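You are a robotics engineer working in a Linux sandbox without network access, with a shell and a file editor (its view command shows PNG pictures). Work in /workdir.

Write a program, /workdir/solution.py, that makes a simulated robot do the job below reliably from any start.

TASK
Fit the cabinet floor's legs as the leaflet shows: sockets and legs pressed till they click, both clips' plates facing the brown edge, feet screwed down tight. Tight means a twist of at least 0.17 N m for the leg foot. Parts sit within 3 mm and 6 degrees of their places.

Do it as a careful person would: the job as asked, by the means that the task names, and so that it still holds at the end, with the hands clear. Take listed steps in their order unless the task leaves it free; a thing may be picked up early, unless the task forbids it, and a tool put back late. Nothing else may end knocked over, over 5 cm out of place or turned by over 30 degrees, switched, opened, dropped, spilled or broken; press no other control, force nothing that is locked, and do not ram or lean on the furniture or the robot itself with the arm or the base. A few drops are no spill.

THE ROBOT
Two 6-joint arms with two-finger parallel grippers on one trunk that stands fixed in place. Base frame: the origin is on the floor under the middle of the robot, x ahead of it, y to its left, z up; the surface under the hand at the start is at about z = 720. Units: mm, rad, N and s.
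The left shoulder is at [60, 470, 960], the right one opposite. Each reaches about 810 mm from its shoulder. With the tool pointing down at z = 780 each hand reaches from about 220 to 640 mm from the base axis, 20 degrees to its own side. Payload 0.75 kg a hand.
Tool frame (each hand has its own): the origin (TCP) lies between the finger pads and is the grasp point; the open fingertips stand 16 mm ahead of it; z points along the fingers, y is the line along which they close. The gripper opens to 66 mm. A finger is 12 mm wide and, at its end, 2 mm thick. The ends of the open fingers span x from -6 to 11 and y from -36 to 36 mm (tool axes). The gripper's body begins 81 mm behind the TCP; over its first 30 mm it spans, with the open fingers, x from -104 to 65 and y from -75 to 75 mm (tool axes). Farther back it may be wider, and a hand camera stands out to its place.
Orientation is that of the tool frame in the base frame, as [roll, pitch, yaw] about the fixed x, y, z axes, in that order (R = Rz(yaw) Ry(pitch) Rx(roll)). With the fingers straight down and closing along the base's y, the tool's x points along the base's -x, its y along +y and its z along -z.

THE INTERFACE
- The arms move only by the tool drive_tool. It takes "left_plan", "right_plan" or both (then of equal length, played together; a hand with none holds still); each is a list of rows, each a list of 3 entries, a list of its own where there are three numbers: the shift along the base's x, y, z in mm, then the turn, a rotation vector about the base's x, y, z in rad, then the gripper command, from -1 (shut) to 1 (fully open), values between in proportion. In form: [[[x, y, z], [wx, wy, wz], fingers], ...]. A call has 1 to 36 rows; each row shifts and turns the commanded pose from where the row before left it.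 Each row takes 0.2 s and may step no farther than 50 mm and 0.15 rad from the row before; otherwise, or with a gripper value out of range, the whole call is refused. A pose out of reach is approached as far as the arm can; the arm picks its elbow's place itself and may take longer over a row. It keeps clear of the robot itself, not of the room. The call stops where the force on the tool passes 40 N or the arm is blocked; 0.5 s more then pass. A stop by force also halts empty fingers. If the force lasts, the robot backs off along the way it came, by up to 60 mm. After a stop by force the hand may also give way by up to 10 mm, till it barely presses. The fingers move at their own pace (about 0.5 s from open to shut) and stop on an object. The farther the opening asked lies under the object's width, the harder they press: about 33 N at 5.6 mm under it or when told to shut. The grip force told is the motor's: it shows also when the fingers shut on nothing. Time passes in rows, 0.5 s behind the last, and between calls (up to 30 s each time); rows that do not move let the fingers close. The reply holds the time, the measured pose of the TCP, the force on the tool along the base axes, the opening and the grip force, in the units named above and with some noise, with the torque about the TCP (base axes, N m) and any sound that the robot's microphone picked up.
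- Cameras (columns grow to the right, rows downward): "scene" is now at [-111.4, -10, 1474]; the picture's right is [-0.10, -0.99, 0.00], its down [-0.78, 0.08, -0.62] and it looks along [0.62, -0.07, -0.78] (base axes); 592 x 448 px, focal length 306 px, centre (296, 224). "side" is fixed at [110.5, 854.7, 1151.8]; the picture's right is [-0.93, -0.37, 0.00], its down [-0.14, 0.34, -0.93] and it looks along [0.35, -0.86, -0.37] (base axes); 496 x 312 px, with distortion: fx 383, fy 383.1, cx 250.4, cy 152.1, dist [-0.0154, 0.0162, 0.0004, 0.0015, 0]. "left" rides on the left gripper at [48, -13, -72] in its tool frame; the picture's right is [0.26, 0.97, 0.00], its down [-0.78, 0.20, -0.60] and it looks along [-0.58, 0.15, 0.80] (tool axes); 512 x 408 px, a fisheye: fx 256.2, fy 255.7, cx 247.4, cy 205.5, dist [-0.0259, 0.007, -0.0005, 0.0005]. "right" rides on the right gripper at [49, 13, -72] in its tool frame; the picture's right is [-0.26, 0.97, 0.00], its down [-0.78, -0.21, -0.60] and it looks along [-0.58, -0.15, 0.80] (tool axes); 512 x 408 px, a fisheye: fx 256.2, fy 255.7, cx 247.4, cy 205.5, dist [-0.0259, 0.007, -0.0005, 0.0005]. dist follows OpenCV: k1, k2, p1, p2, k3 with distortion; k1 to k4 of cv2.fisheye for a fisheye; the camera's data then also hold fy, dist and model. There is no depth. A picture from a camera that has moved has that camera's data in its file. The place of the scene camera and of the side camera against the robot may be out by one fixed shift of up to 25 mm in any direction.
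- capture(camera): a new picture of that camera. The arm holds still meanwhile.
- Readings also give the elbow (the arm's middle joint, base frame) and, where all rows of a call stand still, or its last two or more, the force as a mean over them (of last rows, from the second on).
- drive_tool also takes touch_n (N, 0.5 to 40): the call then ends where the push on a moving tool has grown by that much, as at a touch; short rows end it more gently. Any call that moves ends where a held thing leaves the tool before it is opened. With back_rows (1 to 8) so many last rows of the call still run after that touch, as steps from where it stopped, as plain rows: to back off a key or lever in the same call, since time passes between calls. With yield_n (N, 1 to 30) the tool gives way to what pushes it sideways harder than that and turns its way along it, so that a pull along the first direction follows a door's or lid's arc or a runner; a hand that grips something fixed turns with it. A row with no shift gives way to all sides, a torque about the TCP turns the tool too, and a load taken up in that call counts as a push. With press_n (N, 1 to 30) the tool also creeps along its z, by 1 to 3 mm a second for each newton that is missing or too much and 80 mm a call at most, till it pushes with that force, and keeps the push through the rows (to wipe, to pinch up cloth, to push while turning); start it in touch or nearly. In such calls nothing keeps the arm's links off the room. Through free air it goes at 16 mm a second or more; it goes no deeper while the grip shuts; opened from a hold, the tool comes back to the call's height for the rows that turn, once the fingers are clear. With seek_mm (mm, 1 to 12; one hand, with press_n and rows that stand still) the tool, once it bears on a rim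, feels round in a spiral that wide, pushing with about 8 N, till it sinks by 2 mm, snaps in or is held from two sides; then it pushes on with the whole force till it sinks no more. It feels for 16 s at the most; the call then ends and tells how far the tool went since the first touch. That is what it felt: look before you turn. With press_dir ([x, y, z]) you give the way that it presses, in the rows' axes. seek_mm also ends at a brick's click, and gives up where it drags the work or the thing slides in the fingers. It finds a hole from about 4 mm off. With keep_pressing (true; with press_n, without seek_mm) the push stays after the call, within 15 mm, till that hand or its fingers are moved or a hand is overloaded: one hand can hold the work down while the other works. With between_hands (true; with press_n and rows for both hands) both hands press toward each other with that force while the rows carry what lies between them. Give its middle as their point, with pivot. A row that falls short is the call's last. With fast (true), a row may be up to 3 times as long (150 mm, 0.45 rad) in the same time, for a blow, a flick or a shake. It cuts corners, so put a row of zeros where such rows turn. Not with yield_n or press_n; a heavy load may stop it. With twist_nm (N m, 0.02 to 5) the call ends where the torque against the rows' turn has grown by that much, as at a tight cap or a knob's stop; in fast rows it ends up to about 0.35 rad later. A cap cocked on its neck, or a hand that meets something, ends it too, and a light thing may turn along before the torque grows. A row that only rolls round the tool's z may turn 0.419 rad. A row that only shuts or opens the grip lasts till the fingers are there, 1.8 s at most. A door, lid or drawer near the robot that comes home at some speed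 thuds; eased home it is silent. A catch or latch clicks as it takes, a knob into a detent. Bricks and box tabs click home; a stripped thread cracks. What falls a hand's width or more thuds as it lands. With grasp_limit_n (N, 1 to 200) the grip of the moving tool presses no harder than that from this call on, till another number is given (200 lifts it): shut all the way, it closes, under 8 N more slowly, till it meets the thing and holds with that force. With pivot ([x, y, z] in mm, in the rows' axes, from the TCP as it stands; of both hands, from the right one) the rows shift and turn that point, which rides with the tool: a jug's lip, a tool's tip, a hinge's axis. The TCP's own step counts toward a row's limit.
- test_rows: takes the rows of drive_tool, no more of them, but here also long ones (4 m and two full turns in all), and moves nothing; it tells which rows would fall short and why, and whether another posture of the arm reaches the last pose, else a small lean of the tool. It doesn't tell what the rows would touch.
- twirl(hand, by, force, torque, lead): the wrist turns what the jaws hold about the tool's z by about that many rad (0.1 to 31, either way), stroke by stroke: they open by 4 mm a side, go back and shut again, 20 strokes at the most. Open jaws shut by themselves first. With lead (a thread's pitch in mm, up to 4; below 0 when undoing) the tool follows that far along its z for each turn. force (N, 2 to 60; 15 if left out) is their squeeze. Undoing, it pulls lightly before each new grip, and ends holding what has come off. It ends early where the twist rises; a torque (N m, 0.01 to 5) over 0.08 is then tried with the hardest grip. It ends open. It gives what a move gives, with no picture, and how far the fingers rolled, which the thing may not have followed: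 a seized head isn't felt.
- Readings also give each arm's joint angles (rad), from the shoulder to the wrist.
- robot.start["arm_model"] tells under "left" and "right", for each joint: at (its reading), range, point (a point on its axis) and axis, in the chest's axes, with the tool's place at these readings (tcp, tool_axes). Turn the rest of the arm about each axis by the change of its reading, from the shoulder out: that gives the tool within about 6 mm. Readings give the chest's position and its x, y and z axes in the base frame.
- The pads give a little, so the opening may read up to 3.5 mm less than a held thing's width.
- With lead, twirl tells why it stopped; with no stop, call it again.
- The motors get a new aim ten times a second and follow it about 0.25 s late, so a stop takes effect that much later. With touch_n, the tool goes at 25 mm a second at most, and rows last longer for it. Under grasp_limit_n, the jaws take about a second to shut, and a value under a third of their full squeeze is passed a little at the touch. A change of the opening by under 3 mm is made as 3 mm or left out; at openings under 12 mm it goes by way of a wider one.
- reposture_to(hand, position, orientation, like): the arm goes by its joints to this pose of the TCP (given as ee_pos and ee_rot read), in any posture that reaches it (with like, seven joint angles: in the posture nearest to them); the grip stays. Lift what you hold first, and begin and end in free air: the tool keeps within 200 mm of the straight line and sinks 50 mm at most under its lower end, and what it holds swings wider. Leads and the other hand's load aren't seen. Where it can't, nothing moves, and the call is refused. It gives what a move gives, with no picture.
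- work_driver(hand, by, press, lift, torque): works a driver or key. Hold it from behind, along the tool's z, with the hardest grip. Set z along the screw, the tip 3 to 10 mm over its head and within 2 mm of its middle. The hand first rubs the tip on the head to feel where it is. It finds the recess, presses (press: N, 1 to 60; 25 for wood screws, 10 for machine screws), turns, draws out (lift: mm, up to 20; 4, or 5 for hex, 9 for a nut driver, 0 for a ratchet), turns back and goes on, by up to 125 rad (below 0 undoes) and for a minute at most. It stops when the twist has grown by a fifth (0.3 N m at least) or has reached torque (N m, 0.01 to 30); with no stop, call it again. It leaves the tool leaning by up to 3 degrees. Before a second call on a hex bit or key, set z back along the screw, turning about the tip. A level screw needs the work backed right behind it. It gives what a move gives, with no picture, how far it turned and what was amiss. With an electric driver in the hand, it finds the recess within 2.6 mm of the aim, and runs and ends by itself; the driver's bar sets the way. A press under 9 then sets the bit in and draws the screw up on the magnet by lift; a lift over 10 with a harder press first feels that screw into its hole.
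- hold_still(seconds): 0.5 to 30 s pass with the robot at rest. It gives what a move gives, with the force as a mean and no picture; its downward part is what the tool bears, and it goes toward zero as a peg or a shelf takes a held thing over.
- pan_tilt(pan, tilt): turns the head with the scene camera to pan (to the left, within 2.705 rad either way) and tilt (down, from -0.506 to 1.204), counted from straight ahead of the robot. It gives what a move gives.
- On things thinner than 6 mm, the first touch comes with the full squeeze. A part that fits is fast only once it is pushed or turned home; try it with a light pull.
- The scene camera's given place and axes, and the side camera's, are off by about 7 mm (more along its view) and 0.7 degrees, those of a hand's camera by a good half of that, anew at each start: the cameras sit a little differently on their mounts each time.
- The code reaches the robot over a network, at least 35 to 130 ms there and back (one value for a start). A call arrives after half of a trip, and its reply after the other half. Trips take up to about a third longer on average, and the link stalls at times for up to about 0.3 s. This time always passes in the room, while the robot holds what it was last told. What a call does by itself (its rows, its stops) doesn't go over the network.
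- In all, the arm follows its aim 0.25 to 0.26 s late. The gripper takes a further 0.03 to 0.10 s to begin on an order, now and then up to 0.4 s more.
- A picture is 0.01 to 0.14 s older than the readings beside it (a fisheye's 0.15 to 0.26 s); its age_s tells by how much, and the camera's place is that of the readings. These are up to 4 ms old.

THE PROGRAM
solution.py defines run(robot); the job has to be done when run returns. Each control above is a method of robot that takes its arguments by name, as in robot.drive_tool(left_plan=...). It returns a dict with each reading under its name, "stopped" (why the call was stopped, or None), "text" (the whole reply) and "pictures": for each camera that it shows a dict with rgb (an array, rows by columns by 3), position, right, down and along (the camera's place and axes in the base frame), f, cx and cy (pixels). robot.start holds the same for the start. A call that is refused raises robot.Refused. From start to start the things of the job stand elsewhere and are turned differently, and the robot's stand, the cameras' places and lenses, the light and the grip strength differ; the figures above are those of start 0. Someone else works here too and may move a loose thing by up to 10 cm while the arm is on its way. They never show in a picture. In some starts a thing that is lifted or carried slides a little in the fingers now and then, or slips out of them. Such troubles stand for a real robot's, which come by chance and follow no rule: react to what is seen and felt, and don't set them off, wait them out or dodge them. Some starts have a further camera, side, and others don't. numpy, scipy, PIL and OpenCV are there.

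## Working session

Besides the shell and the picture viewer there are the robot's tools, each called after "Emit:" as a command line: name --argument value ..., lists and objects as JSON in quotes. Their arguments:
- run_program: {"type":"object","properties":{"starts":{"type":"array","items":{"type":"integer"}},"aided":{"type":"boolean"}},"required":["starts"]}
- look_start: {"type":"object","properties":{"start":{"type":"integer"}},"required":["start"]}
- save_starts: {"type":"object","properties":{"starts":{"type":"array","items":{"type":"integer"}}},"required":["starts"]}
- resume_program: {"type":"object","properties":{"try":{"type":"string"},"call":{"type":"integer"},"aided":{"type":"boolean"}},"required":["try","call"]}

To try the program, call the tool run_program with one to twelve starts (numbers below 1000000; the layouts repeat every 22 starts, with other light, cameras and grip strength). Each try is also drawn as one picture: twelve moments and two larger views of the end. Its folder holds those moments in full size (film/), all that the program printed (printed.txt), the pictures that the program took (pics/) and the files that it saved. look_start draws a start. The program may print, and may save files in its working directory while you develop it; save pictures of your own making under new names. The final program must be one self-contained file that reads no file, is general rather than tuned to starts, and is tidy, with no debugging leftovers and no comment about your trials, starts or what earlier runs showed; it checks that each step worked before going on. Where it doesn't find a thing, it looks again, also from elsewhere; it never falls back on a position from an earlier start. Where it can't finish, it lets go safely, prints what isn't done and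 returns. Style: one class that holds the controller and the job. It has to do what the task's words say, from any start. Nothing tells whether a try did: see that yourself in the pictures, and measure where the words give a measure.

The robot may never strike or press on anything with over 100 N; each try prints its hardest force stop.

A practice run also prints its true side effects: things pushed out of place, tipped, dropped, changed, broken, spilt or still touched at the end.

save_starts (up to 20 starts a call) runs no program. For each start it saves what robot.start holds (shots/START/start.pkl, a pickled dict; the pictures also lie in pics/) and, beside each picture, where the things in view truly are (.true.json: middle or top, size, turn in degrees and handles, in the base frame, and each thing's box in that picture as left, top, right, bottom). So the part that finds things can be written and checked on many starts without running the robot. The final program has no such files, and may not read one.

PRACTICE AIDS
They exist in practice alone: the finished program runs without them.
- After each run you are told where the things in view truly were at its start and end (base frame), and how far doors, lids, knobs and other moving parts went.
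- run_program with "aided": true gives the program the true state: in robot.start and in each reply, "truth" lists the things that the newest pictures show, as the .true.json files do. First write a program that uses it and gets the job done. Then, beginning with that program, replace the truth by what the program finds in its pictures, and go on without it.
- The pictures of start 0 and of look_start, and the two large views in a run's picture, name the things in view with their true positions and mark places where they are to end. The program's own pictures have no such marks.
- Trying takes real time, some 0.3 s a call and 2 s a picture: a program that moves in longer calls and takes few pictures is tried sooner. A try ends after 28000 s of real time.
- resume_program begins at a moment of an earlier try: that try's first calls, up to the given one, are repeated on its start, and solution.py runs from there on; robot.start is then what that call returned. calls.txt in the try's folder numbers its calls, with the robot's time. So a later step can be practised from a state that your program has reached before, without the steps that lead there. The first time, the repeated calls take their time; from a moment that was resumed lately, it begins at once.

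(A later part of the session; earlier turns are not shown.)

View /workdir/tmp/g0.png

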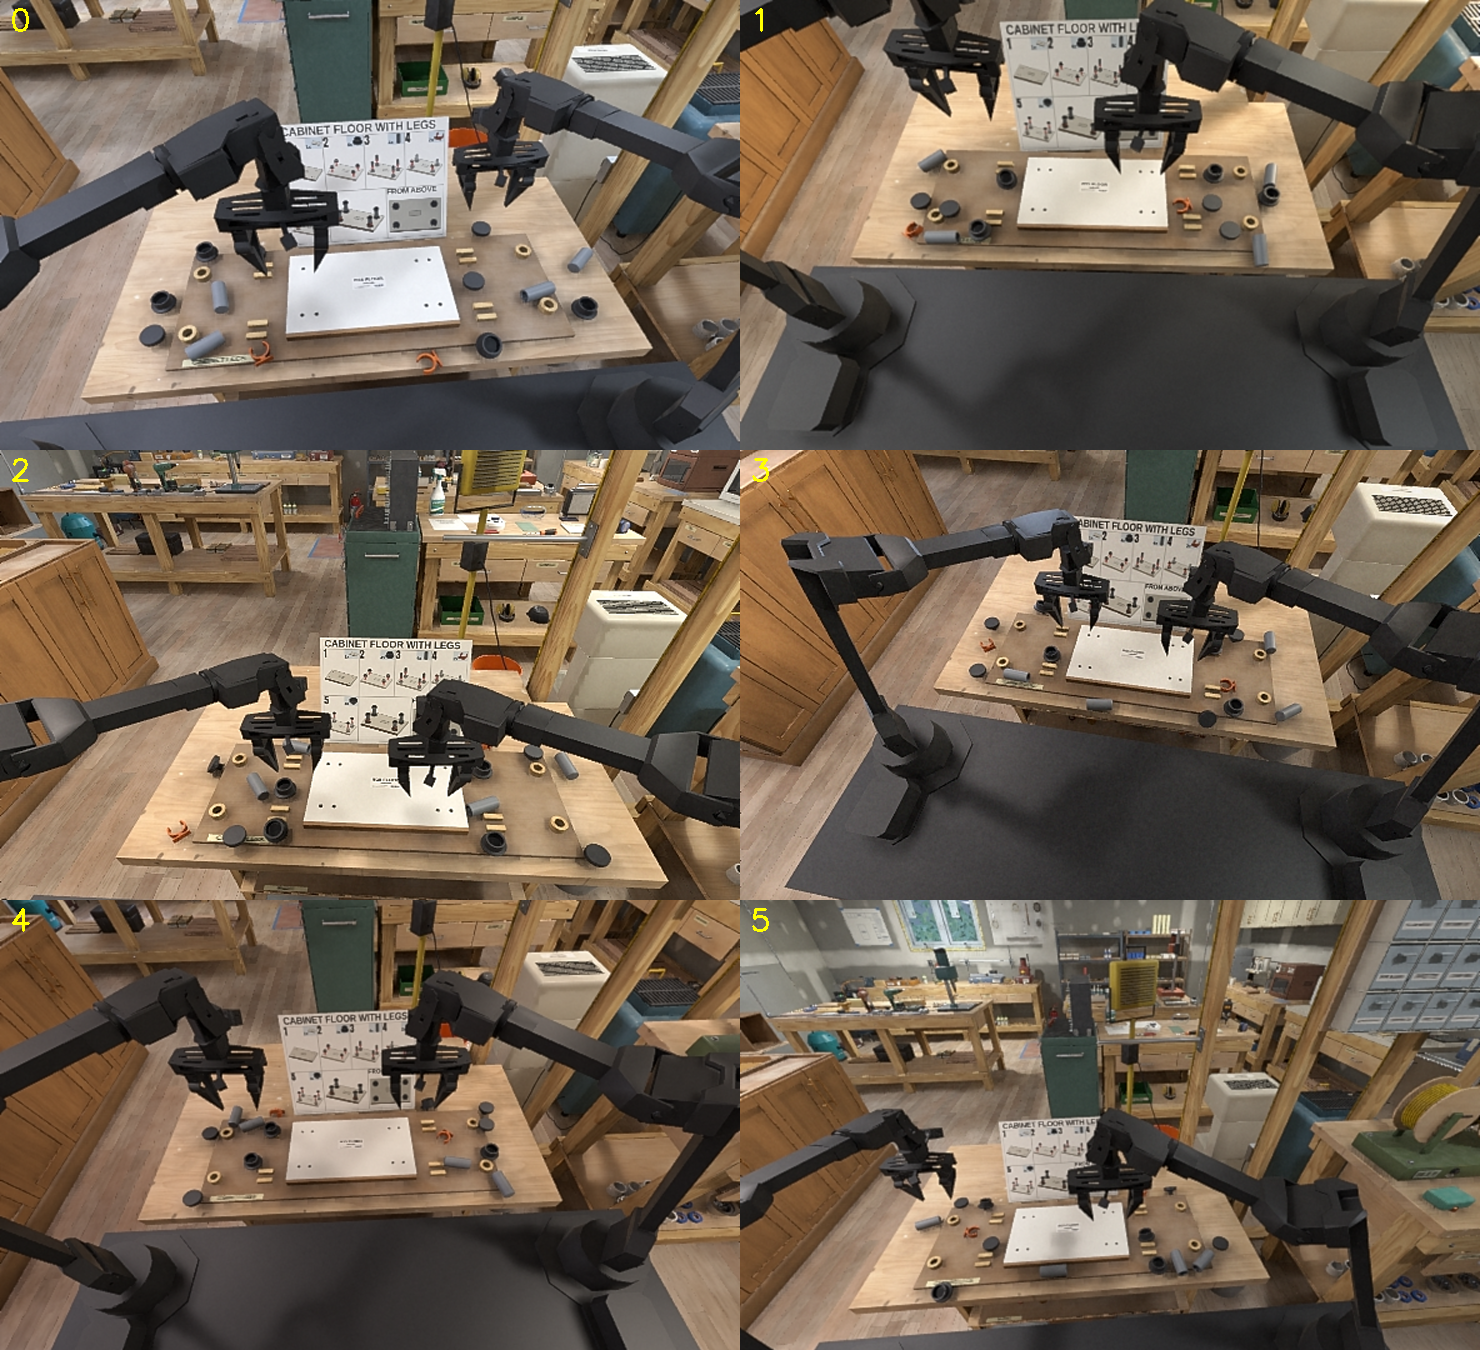

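View /workdir/tmp/g1.png

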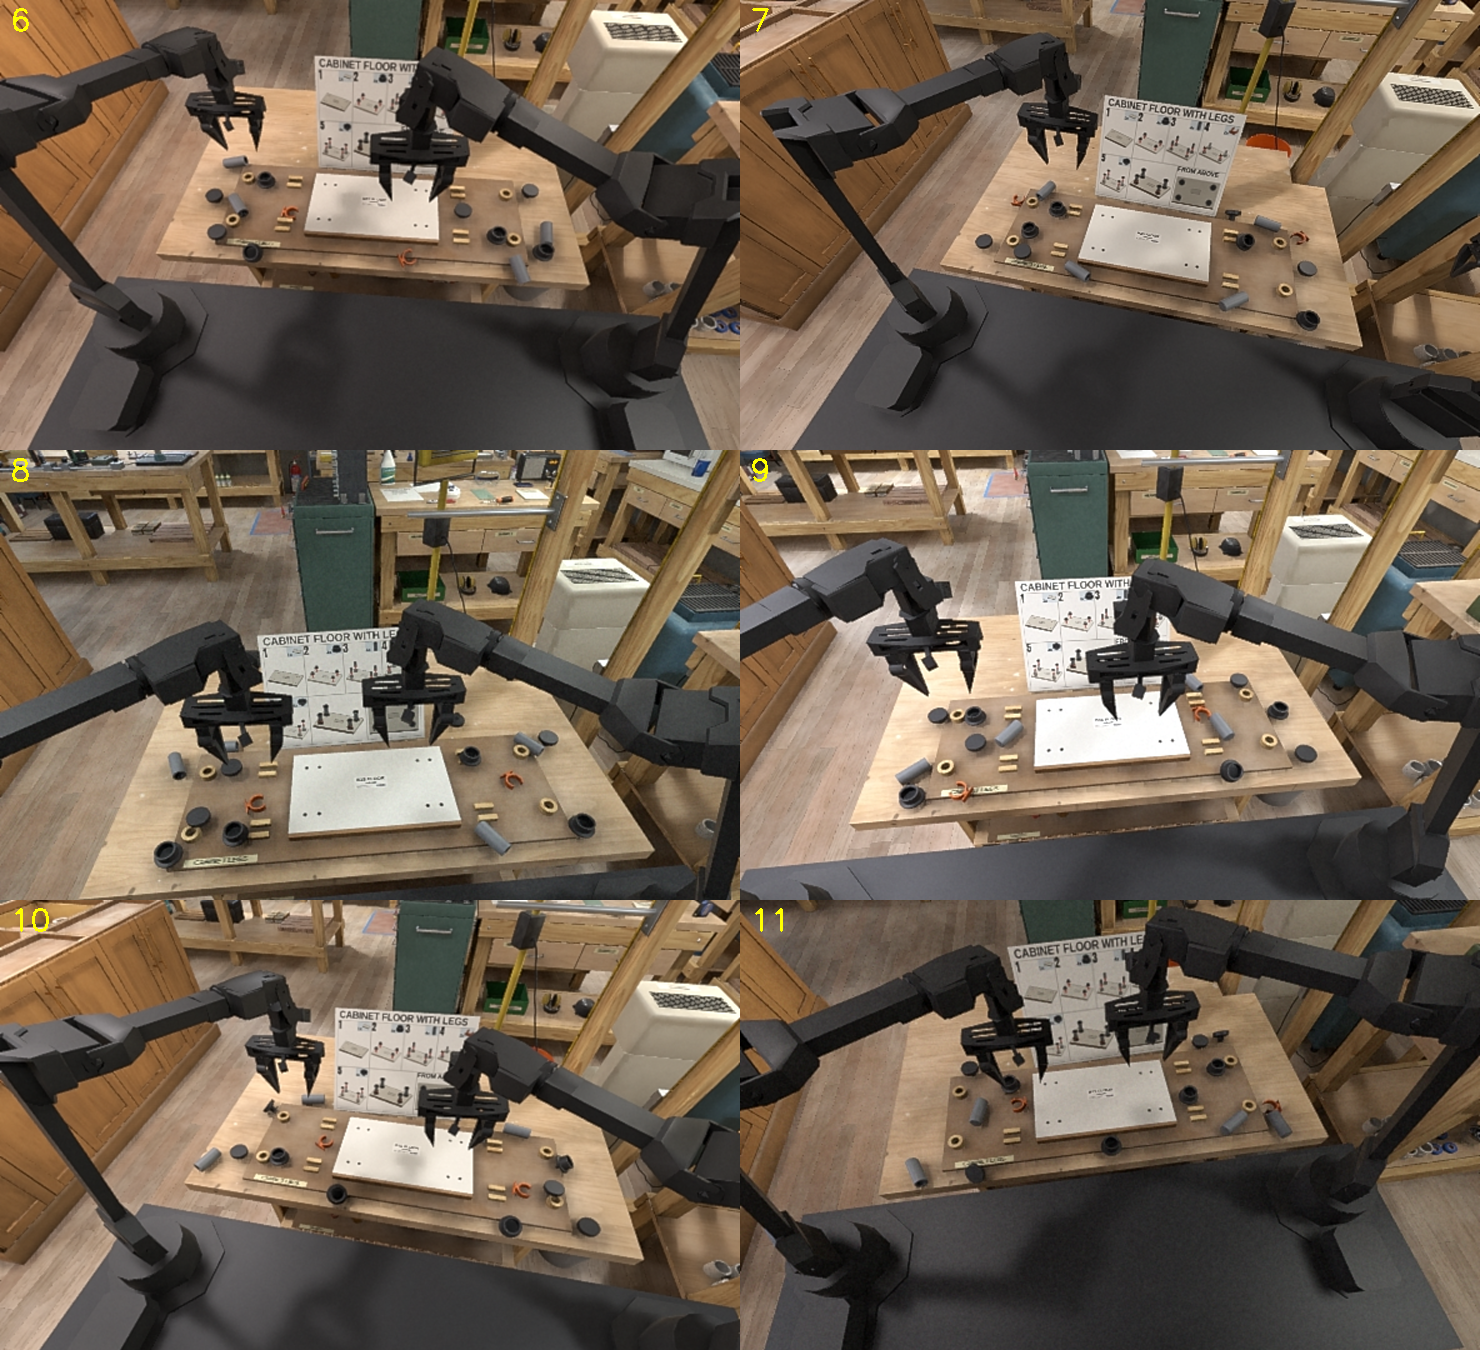

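```bash
mkdir -p /workdir/dev; cd /workdir/dev; cat > xbase.py <<'EOF'
import numpy as np, cv2, pickle, time
from scipy.spatial.transform import Rotation as Rot
np.set_printoptions(precision=2, suppress=True, linewidth=160)
def rv(v): return Rot.from_rotvec(np.asarray(v,float)).as_matrix()
def lg(R): return Rot.from_matrix(R).as_rotvec()
def rpy(v): return Rot.from_euler('xyz',v).as_matrix()
def unit(v): v=np.asarray(v,float); return v/np.linalg.norm(v)
DOWN=np.diag([-1.,1,-1])
def Rz(a): return rv([0,0,a])
def Ry(a): return rv([0,a,0])
def Rx(a): return rv([a,0,0])
class X:
    def __init__(s, robot):
        s.r=robot; s.last=robot.start; s.log=[('start',{},robot.start)]
        s.cmd={h:s.pose(h) for h in ('left','right')}
        s.g={'left':1.,'right':1.}
    def call(s,name,**kw):
        o=getattr(s.r,name)(**kw)
        s.log.append((name,kw,o))
        if 'left_ee_pos' in o or 'right_ee_pos' in o: s.last={**s.last,**o}
        return o
    def pose(s,h): return np.array(s.last[h+'_ee_pos'],float), rpy(s.last[h+'_ee_rot'])
    def rows(s,p0,R0,p,R,g,step=30,ang=0.12):
        d=p-p0; w=lg(R@R0.T)
        n=int(max(1,np.ceil(np.linalg.norm(d)/step),np.ceil(np.linalg.norm(w)/ang)))
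        return [[(d/n).tolist(),(w/n).tolist(),g]]*n
    def go(s,h,p,R,g=None,frm='meas',step=30,**kw):
        if g is not None: s.g[h]=g
        p=np.array(p,float)
        p0,R0=s.pose(h) if frm=='meas' else s.cmd[h]
        rows=s.rows(p0,R0,p,R,s.g[h],step)
        for i in range(0,len(rows),36):
            o=s.call('drive_tool',**{h+'_plan':rows[i:i+36]},**kw)
        s.cmd[h]=(p,R)
        q,Q=s.pose(h)
        print(len(s.log)-1,h,'go',p,'err',q-p,np.degrees(lg(Q@R.T)),'F',o[h+'_ft_force'],o['stopped'],'t',o['time_s'])
        return o
    def cap(s,c): return s.call('capture',camera=c)
    def save(s): pickle.dump(s.log,open('log.pkl','wb'))
EOF
cat > e1.py <<'EOF'
def run(robot):
    x=X(robot)
    try:
        o=x.go('left',[300,250,950],DOWN); print(o['text']); print(o.keys(), o['pictures'].keys())
        for i in range(2):
            o=x.call('drive_tool',left_plan=[[[0,0,0],[0,0,0],1]]); print(x.pose('left')[0])
        o=x.call('drive_tool',left_plan=[[[10,0,0],[0,0,0],1]]); print(x.pose('left')[0])
        o=x.cap('left'); print(o['text'], o.keys())
        x.go('right',[300,-450,1000],DOWN)
        o=x.call('pan_tilt',pan=-0.1,tilt=0.9); print(o['text'])
        x.cap('scene')
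        # leaflet
        R=Ry(-0.35)@DOWN
        for p in ([560,30,960],[600,10,930],[560,-40,890]):
            x.go('left',p,R); x.cap('left')
        x.go('left',[430,100,900],DOWN); x.cap('left')
        x.go('left',[400,60,820],DOWN); x.cap('left')
        x.go('left',[350,182,810],DOWN); x.cap('left')
        x.go('left',[380,298,820],DOWN); x.cap('left')
        x.go('left',[400,418,820],DOWN); x.cap('left')
        x.go('left',[490,421,820],DOWN); x.cap('left')
        x.go('left',[490,421,820],DOWN,g=-1); x.cap('left')
        x.go('left',[490,421,900],DOWN,g=0); x.cap('left')
    finally:
        x.save()
EOF
cat xbase.py e1.py > ../solution.py
```

```text
(no output)
```

Emit:
run_program --starts '[0]' --aided true

```text
start 0: the program ran to its end; ended at 24 s after 30 calls; force stops 0; side effects: none; picture: runs/002_start0/film.png
truly, at the start (base frame, mm): toe-kick clip middle [315.0, 182.0, 739.0], turned -64.0 degrees; toe-kick clip middle [267.0, -167.0, 727.0], turned 21.0 degrees; leg socket middle [612.0, 342.0, 749.0], turned 64.0 degrees; cabinet leg middle [341.0, 298.0, 748.0], turned -57.0 degrees; leg foot middle [378.0, 418.0, 735.0], turned -96.0 degrees; leg socket middle [287.0, -300.0, 743.0], turned 0.0 degrees; cabinet leg middle [413.0, -451.0, 748.0], turned 105.0 degrees; leg foot middle [634.0, -378.0, 735.0], turned 40.0 degrees; leg socket middle [472.0, 421.0, 737.0], turned 3.0 degrees; cabinet leg middle [466.0, 287.0, 748.0], turned 14.0 degrees; leg foot middle [590.0, 215.0, 747.0], turned 115.0 degrees; leg socket middle [364.0, -547.0, 737.0], turned -56.0 degrees; cabinet leg middle [507.0, -601.0, 736.0], turned -139.0 degrees; leg foot middle [451.0, -306.0, 747.0], turned 155.0 degrees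; cabinet floor middle [460.0, -60.0, 741.0], turned -90.0 degrees; cabinet legs kit board middle [460.0, -60.0, 734.0], turned -90.0 degrees
truly, at the end (base frame, mm): toe-kick clip middle [315.0, 182.0, 739.0], turned -64.0 degrees; toe-kick clip middle [267.0, -167.0, 727.0], turned 21.0 degrees; leg socket middle [612.0, 342.0, 749.0], turned 64.0 degrees; cabinet leg middle [341.0, 298.0, 748.0], turned -57.0 degrees; leg foot middle [378.0, 418.0, 735.0], turned -96.0 degrees; leg socket middle [287.0, -300.0, 743.0], turned 0.0 degrees; cabinet leg middle [413.0, -451.0, 748.0], turned 105.0 degrees; leg foot middle [634.0, -378.0, 735.0], turned 40.0 degrees; leg socket middle [472.0, 421.0, 737.0], turned 3.0 degrees; cabinet leg middle [466.0, 287.0, 748.0], turned 14.0 degrees; leg foot middle [590.0, 215.0, 747.0], turned 115.0 degrees; leg socket middle [364.0, -547.0, 737.0], turned -56.0 degrees; cabinet leg middle [507.0, -601.0, 736.0], turned -139.0 degrees; leg foot middle [451.0, -306.0, 747.0], turned 155.0 degrees
', 'text', 'time_s', 'left_ee_pos', 'left_ee_rot', 'left_ft_force', 'left_wrist_torque', 'left_opening', 'left_gripper_force', 'left_joint angles', 'left_elbow', 'right_ee_pos', 'right_ee_rot', 'right_ft_force', 'right_wrist_torque', 'right_opening', 'right_gripper_force', 'right_joint angles', 'right_elbow', "left joints allow a turn about the tool's z of", 'chest position', 'chest axes', 'head pan, tilt', 'truth', 'pictures']) dict_keys([])
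[300.  251.8 951.9]
[299.9 251.8 951.8]
[306.9 254.1 953.5]
taken dict_keys(['stopped', 'text', 'taken', 'truth', 'pictures'])
6 right go [ 300. -450. 1000.] err [3.6 2.2 5.2] [ 0.49 -0.4   0.21] F [2.1, -0.3, 0.0] None t 6.8
time_s: 7.8
left_ee_pos: [307.6, 253.5, 954.1]
left_ee_rot: [-3.131, -0.004, 3.141]
left_ft_force: [-0.7, 1.0, -0.2]
left_wrist_torque: [0.04, -0.04, 0.0]
left_opening: 66.0
left_gripper_force: 0.0
left_joint angles: [0.712, -0.037, 0.0, 1.977, 0.01, 1.199, 0.707]
left_elbow: [97.0, 438.1, 1262.0]
right_ee_pos: [302.8, -448.3, 1004.3]
right_ee_rot: [3.133, 0.005, -3.136]
right_ft_force: [2.2, 0.5, 1.1]
right_wrist_torque: [-0.02, 0.0, -0.01]
right_opening: 66.0
right_gripper_force: 0.0
right_joint angles: [0.084, -0.367, 0.0, 2.129, 0.009, 1.374, 0.075]
right_elbow: [8.1, -473.9, 1261.0]
chest position: [-0.1, -0.1, 960.2]
chest axes: [[1.0, 0.0, 0.0], [0.0, 1.0, 0.0], [0.0, 0.0, 1.0]]
head pan, tilt: [-0.101, 0.901]
9 left go [560.  30. 960.] err [-36.3  32.1  -9.7] [0.3  3.55 0.31] F [-2.2, 3.6, -0.7] None t 10.9
11 left go [600.  10. 930.] err [-75.2  50.7  22.6] [-0.1   3.15  0.29] F [-1.6, 0.8, 0.3] None t 11.7
13 left go [560. -40. 890.] err [-34.7  99.3  56.3] [ 0.42  3.04 -0.07] F [1.5, -0.8, 0.1] None t 12.5
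15 left go [430. 100. 900.] err [ 0.2 -1.9 -1.6] [0.84 0.29 0.32] F [3.2, -5.0, 0.4] None t 14.0
17 left go [400.  60. 820.] err [ 1.5 -1.6 14. ] [-1.3  -1.2  -0.33] F [0.4, -1.1, 0.2] None t 15.4
19 left go [350. 182. 810.] err [-4.   2.4 -8.4] [0.61 0.8  0.2 ] F [1.9, -1.7, -0.6] None t 17.0
21 left go [380. 298. 820.] err [ 0.4 -1.   0.8] [-0.49  0.17  0.21] F [2.3, -0.1, -0.9] None t 18.4
23 left go [400. 418. 820.] err [-1.3 -1.5  2.4] [-0.61  0.29 -0.09] F [2.3, 0.3, -1.4] None t 20.1
25 left go [490. 421. 820.] err [-2.4  0.9  1.4] [-0.21 -0.29  0.02] F [-2.3, -0.8, 0.1] None t 21.5
27 left go [490. 421. 820.] err [1.3 0.9 0. ] [ 0.38 -0.4  -0.09] F [-3.7, 1.7, 0.1] None t 22.8
29 left go [490. 421. 900.] err [ -1.9  -0.4 -11. ] [0.2  1.49 0.09] F [0.7, 1.1, -1.5] None t 24.1
```

```bash
cd /workdir; ls runs/002_start0 runs/002_start0/pics | head -70; cat runs/002_start0/printed.txt | head -30 | cut -c1-300; cat runs/002_start0/calls.txt | cut -c1-200 | head
```

```text
runs/002_start0:
calls.txt
film
film.png
log.pkl
pics
printed.txt
solution.py

runs/002_start0/pics:
000_left.json
000_left.png
000_right.json
000_right.png
000_scene.json
000_scene.png
000_side.json
000_side.png
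005_left.json
005_left.png
009_scene.json
009_scene.png
011_left.json
011_left.png
013_left.json
013_left.png
015_left.json
015_left.png
018_left.json
018_left.png
020_left.json
020_left.png
022_left.json
022_left.png
024_left.json
024_left.png
027_left.json
027_left.png
029_left.json
029_left.png
031_left.json
031_left.png
033_left.json
033_left.png
1 left go [300. 250. 950.] err [-0.2  1.3  1.6] [ 0.02  0.52 -0.21] F [2.7, -1.7, 0.1] None t 2.3
time_s: 2.3
left_ee_pos: [299.8, 251.3, 951.6]
left_ee_rot: [-3.142, -0.009, 3.138]
left_ft_force: [2.7, -1.7, 0.1]
left_wrist_torque: [0.07, 0.04, 0.03]
left_opening: 66.0
left_gripper_force: 0.1
left_joint angles: [0.737, -0.042, 0.0, 1.99, 0.007, 1.201, 0.73]
left_elbow: [94.8, 437.9, 1262.2]
right_ee_pos: [444.6, -279.5, 1006.8]
right_ee_rot: [-3.133, -0.014, -3.138]
right_ft_force: [-1.0, -0.7, -0.5]
right_wrist_torque: [0.02, -0.04, -0.02]
right_opening: 66.0
right_gripper_force: 0.2
right_joint angles: [0.461, 0.258, 0.0, 1.408, 0.0, 1.494, 0.456]
right_elbow: [180.1, -409.9, 1235.1]
left joints allow a turn about the tool's z of: [3.665, -2.269]
chest position: [-0.1, -0.1, 960.2]
chest axes: [[1.0, 0.0, 0.0], [0.0, 1.0, 0.0], [0.0, 0.0, 1.0]]
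head pan, tilt: [-0.105, 0.901]
dict_keys(['stopped', 'text', 'time_s', 'left_ee_pos', 'left_ee_rot', 'left_ft_force', 'left_wrist_torque', 'left_opening', 'left_gripper_force', 'left_joint angles', 'left_elbow', 'right_ee_pos', 'right_ee_rot', 'right_ft_force', 'right_wrist_torque', 'right_opening', 'right_gripper_force', 'right_
[300.  251.8 951.9]
[299.9 251.8 951.8]
[306.9 254.1 953.5]
taken dict_keys(['stopped', 'text', 'taken', 'truth', 'pictures'])
6 right go [ 300. -450. 1000.] err [3.6 2.2 5.2] [ 0.49 -0.4   0.21] F [2.1, -0.3, 0.0] None t 6.8
time_s: 7.8
left_ee_pos: [307.6, 253.5, 954.1]
1 2.3 s drive_tool
2 3.0 s drive_tool
3 3.8 s drive_tool
4 4.6 s drive_tool
5 4.6 s capture
6 6.8 s drive_tool
7 7.8 s pan_tilt
8 8.0 s capture
9 10.9 s drive_tool
10 10.9 s capture
```

```bash
cd /workdir; cat > dev/mont.py <<'EOF'
import sys,cv2,numpy as np
# usage: mont.py out scale cols [crop=x0,y0,x1,y1] [rot] files...
a=sys.argv[1:]; out=a[0]; sc=float(a[1]); cols=int(a[2]); a=a[3:]; crop=None; rot=False
if a[0].startswith('crop='): crop=[int(v) for v in a[0][5:].split(',')]; a=a[1:]
if a[0]=='rot': rot=True; a=a[1:]
ims=[]
for f in a:
    im=cv2.imread(f)
    if crop: im=im[crop[1]:crop[3],crop[0]:crop[2]]
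    if rot: im=im[::-1,::-1]
    im=cv2.resize(im,None,fx=sc,fy=sc,interpolation=cv2.INTER_CUBIC)
    cv2.putText(im,f.split('/')[-1][:-4],(4,14),0,0.5,(0,255,255),1)
    ims.append(im)
h=max(i.shape[0] for i in ims); w=max(i.shape[1] for i in ims)
ims=[cv2.copyMakeBorder(i,0,h-i.shape[0],0,w-i.shape[1],0) for i in ims]
while len(ims)%cols: ims.append(np.zeros_like(ims[0]))
cv2.imwrite(out,np.vstack([np.hstack(ims[i:i+cols]) for i in range(0,len(ims),cols)]))
EOF
P=runs/002_start0/pics; python3 dev/mont.py tmp/a.png 2.8 1 rot $P/013_left.png;  python3 dev/mont.py tmp/b.png 1.5 2 $P/020_left.png $P/022_left.png $P/024_left.png $P/027_left.png $P/029_left.png $P/031_left.png
```

```text
(no output)
```

View /workdir/tmp/a.png

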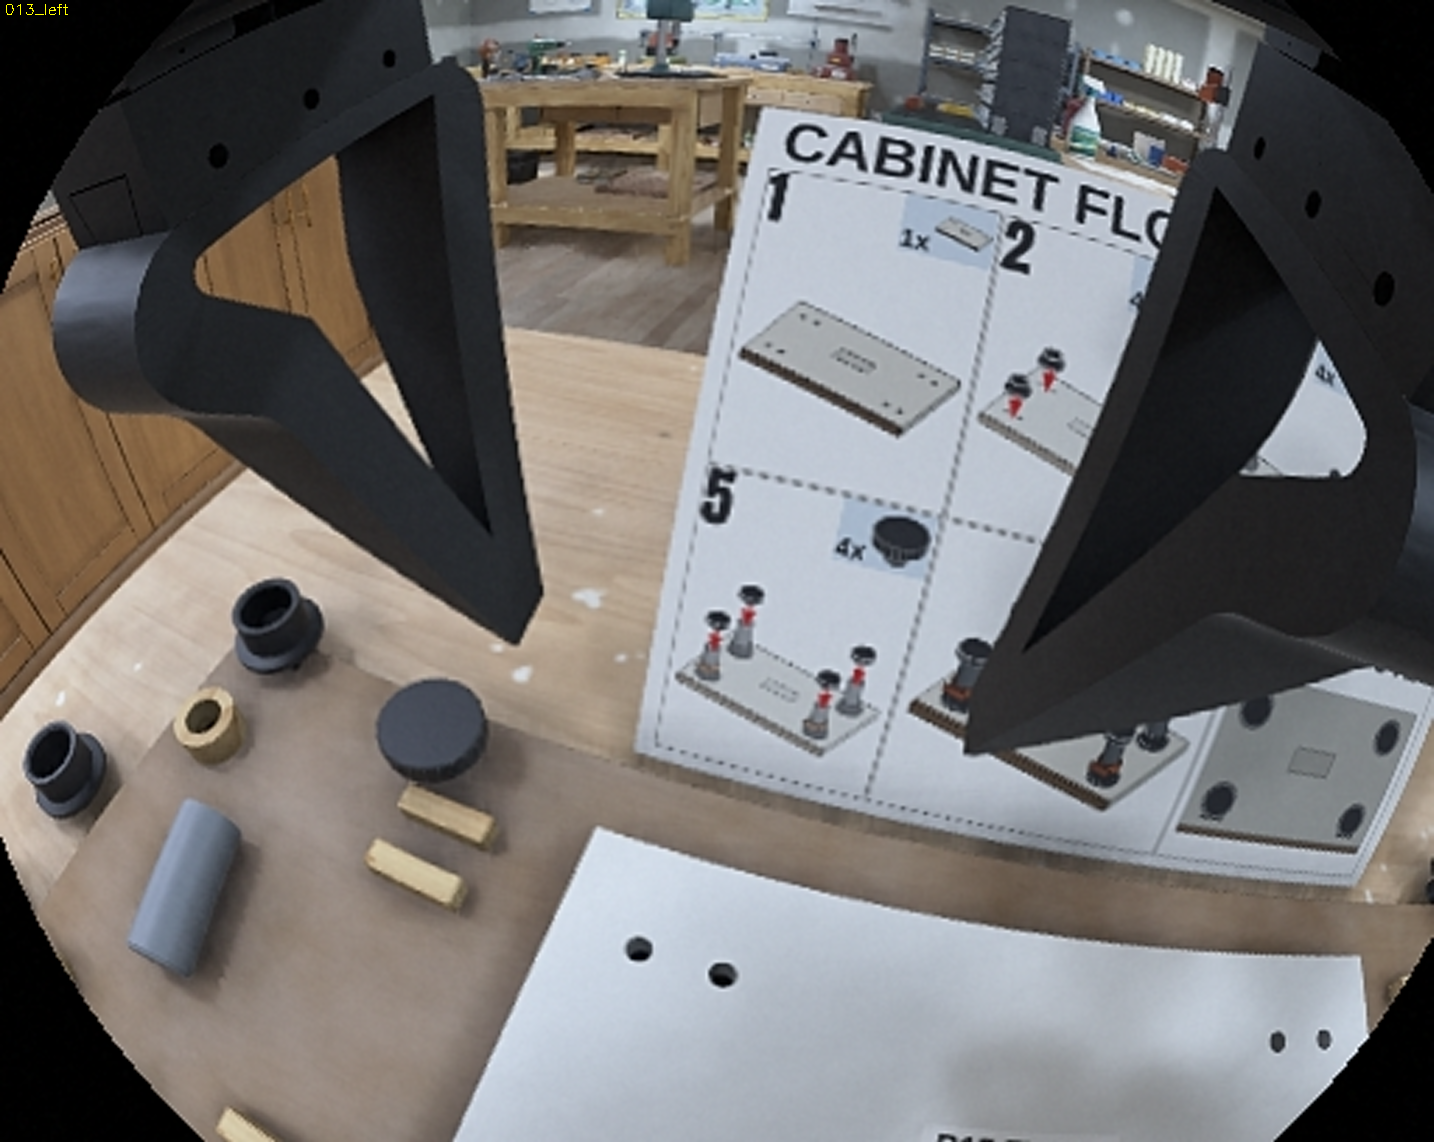

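View /workdir/tmp/b.png

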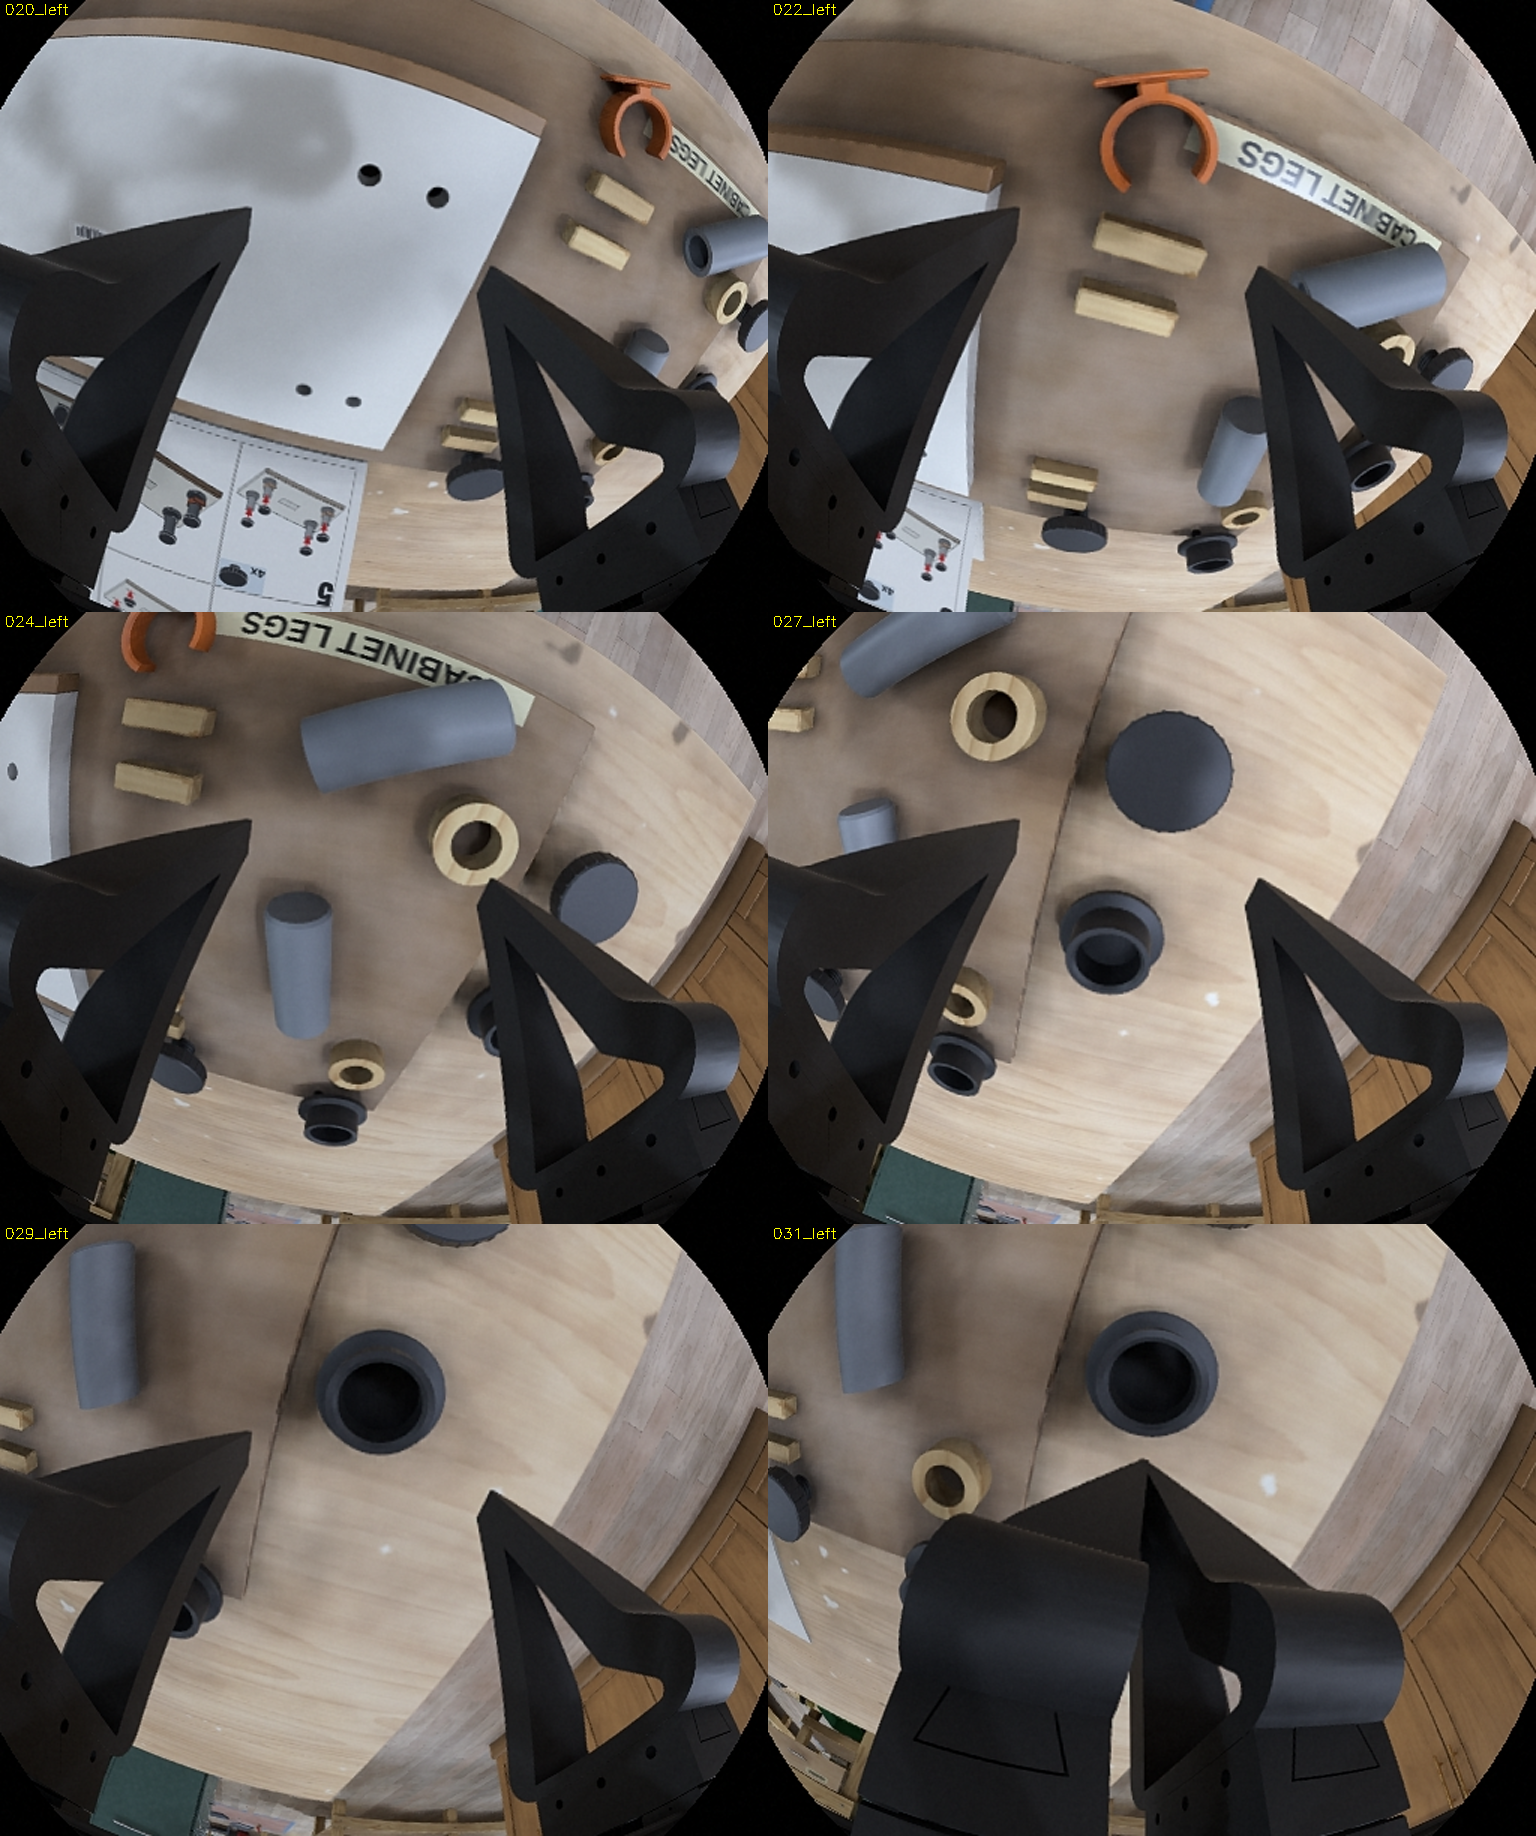

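```bash
cd /workdir/dev; cat >> xbase.py <<'EOF'
# ---- kinematics: q = [heading, shoulder, elbow, forearm roll, wrist pitch, tool roll] in right-arm signs
SH={'left':np.array([60.,470,960]),'right':np.array([60.,-470,960])}
L1=np.hypot(60,300); A1=np.arctan2(60,300); L2=300.; L3=199.7
def joints(o,h):
    q=np.array(o[h+'_joint angles'],float)[[0,1,3,4,5,6]]
    if h=='left': q*=np.array([-1,1,1,-1,1,-1])
    return q
def fk(h,q,full=False):
    R1=Rz(q[0]); R2=R1@Ry(q[1]); e=SH[h]+R2@np.array([60,0,300.])
    R3=R2@Ry(q[2]-np.pi/2); w=e+R3[:,0]*L2
    R4=R3@Rx(q[3]); R5=R4@Ry(q[4]); R6=R5@Rx(q[5])
    p=w+R6[:,0]*L3; R=R6@np.array([[0,0,1.],[0,1,0],[-1,0,0]])
    if full: return p,R,[SH[h],SH[h],e,w,w,w],[R1[:,2],R2[:,1],R3[:,1],R4[:,0],R5[:,1],R6[:,0]]
    return p,R
def ik(h,p,R):
    w=np.asarray(p,float)-L3*R[:,2]-SH[h]; d=np.linalg.norm(w)
    if d>L1+L2-1e-3 or d<120: return None
    q0=np.arctan2(w[1],w[0]); r=np.hypot(w[0],w[1])
    a=np.arccos((L1**2+d*d-L2**2)/(2*L1*d)); b=np.arccos((L1**2+L2**2-d*d)/(2*L1*L2))
    q1=np.arctan2(r,w[2])-a-A1; q2=np.pi-b+A1
    R3=Rz(q0)@Ry(q1+q2-np.pi/2)
    M=R3.T@R@np.array([[0,0,1.],[0,1,0],[-1,0,0]]).T
    q4=np.arccos(np.clip(M[0,0],-1,1)); q3=np.arctan2(M[1,0],-M[2,0]); q5=np.arctan2(M[0,1],M[0,2])
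    return np.array([q0,q1,q2,q3,q4,q5])
EOF
python3 - <<'EOF'
exec(open('/workdir/dev/xbase.py').read())
L=pickle.load(open('/workdir/runs/002_start0/log.pkl','rb'))
for n,k,o in L[:14]:
    if 'left_ee_pos' in o:
        for h in ('left','right'):
            q=joints(o,h); p,R=fk(h,q); P=np.array(o[h+'_ee_pos']); Q=rpy(o[h+'_ee_rot'])
            print(h,p-P,np.degrees(lg(R@Q.T)),ik(h,P,Q)-q if ik(h,P,Q) is not None else None)
print(L[5][2].keys(), {k:v for k,v in L[5][2]['pictures']['left'].items() if k!='rgb'})
print(L[5][2]['truth'][:2] if isinstance(L[5][2]['truth'],list) else L[5][2]['truth'])
EOF
cat > e2.py <<'EOF'
def run(robot):
    x=X(robot); rng=np.random.default_rng(1)
    fl=[t for t in robot.start['truth'] if t['name']=='cabinet floor'][0]['centre']
    try:
        x.go('right',[300,-450,1000],DOWN,frm='cmd')
        for h,sg in (('left',1),('right',-1)):
            n=0
            while n<22:
                p=np.array([fl[0]+rng.uniform(-130,50),fl[1]+sg*rng.uniform(-20,230),rng.uniform(810,960)])
                hd=np.arctan2(p[1]-SH[h][1],p[0]-60)
                tilt=rng.uniform(0,0.8) if n%3 else 0; az=hd+rng.uniform(-1.5,1.5)
                R=Rz(az)@Ry(-tilt)@Rz(-az)@Rz(hd+rng.uniform(-1.3,1.3))@DOWN
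                q=ik(h,p,R)
                if q is None or q[2]<0.55 or q[4]<0.3 or abs(q[3])>1.3 or abs(q[5])>2.3: continue
                cam=p+R@[48,-13*sg,-72]; al=R@[-.58,.15*sg,.8]
                if al@unit(np.array(fl)-cam)<0.85 or al[2]>-0.3: continue
                if max((p+R@np.array(c))[0] for c in ([-104,75,-81],[-104,-75,-81],[65,75,-81],[65,-75,-81]))>fl[0]+150: continue
                if min((p+R@np.array(c))[2] for c in ([-104,75,-81],[-104,-75,-81],[65,75,-81],[65,-75,-81]))<800: continue
                x.go(h,p,R,frm='cmd'); x.call('hold_still',seconds=0.5); x.cap(h); n+=1
            if h=='right':
                for p,a in (([545,-190,925],0.45),([560,-150,880],0.3),([500,-100,860],0.3)):
                    x.go(h,p,Rz(0.3)@Ry(-a)@DOWN,frm='cmd'); x.cap(h)
            x.go(h,[300,450*sg,1000],DOWN,frm='cmd')
    finally:
        x.save()
EOF
cat xbase.py e2.py > ../solution.py
```

```text
left [-0.15 -0.63  0.05] [ 0.04  0.06 -0.09] [ 0.   -0.    0.01  0.   -0.   -0.  ]
right [ 0.44  0.85 -0.13] [0.08 0.04 0.08] [-0. -0.  0. -0. -0.  0.]
left [-0.18 -0.54  0.47] [-0.02  0.05 -0.05] [ 0. -0.  0.  0. -0. -0.]
right [ 0.09  0.57 -0.22] [0.03 0.14 0.08] [-0. -0.  0. -0. -0.  0.]
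left [ 0.64 -0.09  0.54] [-0.02  0.03 -0.05] [-0. -0.  0.  0. -0. -0.]
right [ 0.09  0.57 -0.22] [0.03 0.14 0.08] [-0. -0.  0. -0. -0.  0.]
left [ 0.74 -0.09  0.64] [-0.02  0.03 -0.05] [-0. -0.  0.  0. -0. -0.]
right [ 0.09  0.57 -0.22] [0.03 0.14 0.08] [-0. -0.  0. -0. -0.  0.]
left [ 0.46 -0.03 -0.23] [ 0.03 -0.01 -0.04] [-0. -0.  0. -0.  0. -0.]
right [ 0.09  0.57 -0.22] [0.03 0.14 0.08] [-0. -0.  0. -0. -0.  0.]
left [ 0.58 -0.07  0.16] [-0.01  0.01 -0.05] [-0. -0.  0.  0. -0. -0.]
right [0.26 0.1  0.05] [ 0.04  0.07 -0.02] [ 0. -0.  0. -0. -0.  0.]
left [ 0.38  0.03 -0.04] [ 0.1   0.01 -0.05] [-0. -0.  0. -0. -0. -0.]
right [0.2  0.53 0.55] [0.04 0.01 0.09] [-0. -0.  0. -0. -0.  0.]
left [-0.36 -0.35 -0.63] [ 0.1   0.07 -0.11] [ 0.   -0.01  0.01 -0.   -0.   -0.  ]
right [0.23 0.1  0.26] [0.03 0.01 0.09] [ 0. -0.  0. -0. -0.  0.]
left [-0.05 -0.42  0.49] [-0.03 -0.04 -0.11] [ 0.   -0.01  0.02  0.   -0.01 -0.  ]
right [0.23 0.   0.26] [0.03 0.01 0.09] [ 0. -0.  0. -0. -0.  0.]
left [-0.38 -0.36  0.2 ] [-0.11  0.01 -0.08] [ 0.    0.01 -0.02  0.    0.01  0.  ]
right [0.43 0.   0.26] [0.03 0.01 0.09] [ 0. -0.  0. -0. -0.  0.]
dict_keys(['stopped', 'text', 'taken', 'truth', 'pictures']) {'position': array([ 258.4,  242.5, 1025.6]), 'right': array([-0.26,  0.97, -0.01]), 'down': array([0.78, 0.21, 0.59]), 'along': array([ 0.57,  0.15, -0.81]), 'f': 256.2, 'cx': 247.4, 'cy': 205.5, 'fy': 255.7, 'dist': array([-0.03,  0.01, -0.  ,  0.  ]), 'model': 'fisheye', 'age_s': 0.226}
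[{'name': 'toe-kick clip', 'centre': [315.0, 182.0, 739.0], 'size': [40.0, 42.0, 15.0], 'yaw': -64.0, 'tilt': 0, 'foot_top_z': [732.0, 747.0]}, {'name': 'toe-kick clip', 'centre': [267.0, -167.0, 727.0], 'size': [40.0, 42.0, 15.0], 'yaw': 21.0, 'tilt': 0, 'foot_top_z': [720.0, 735.0]}]
```

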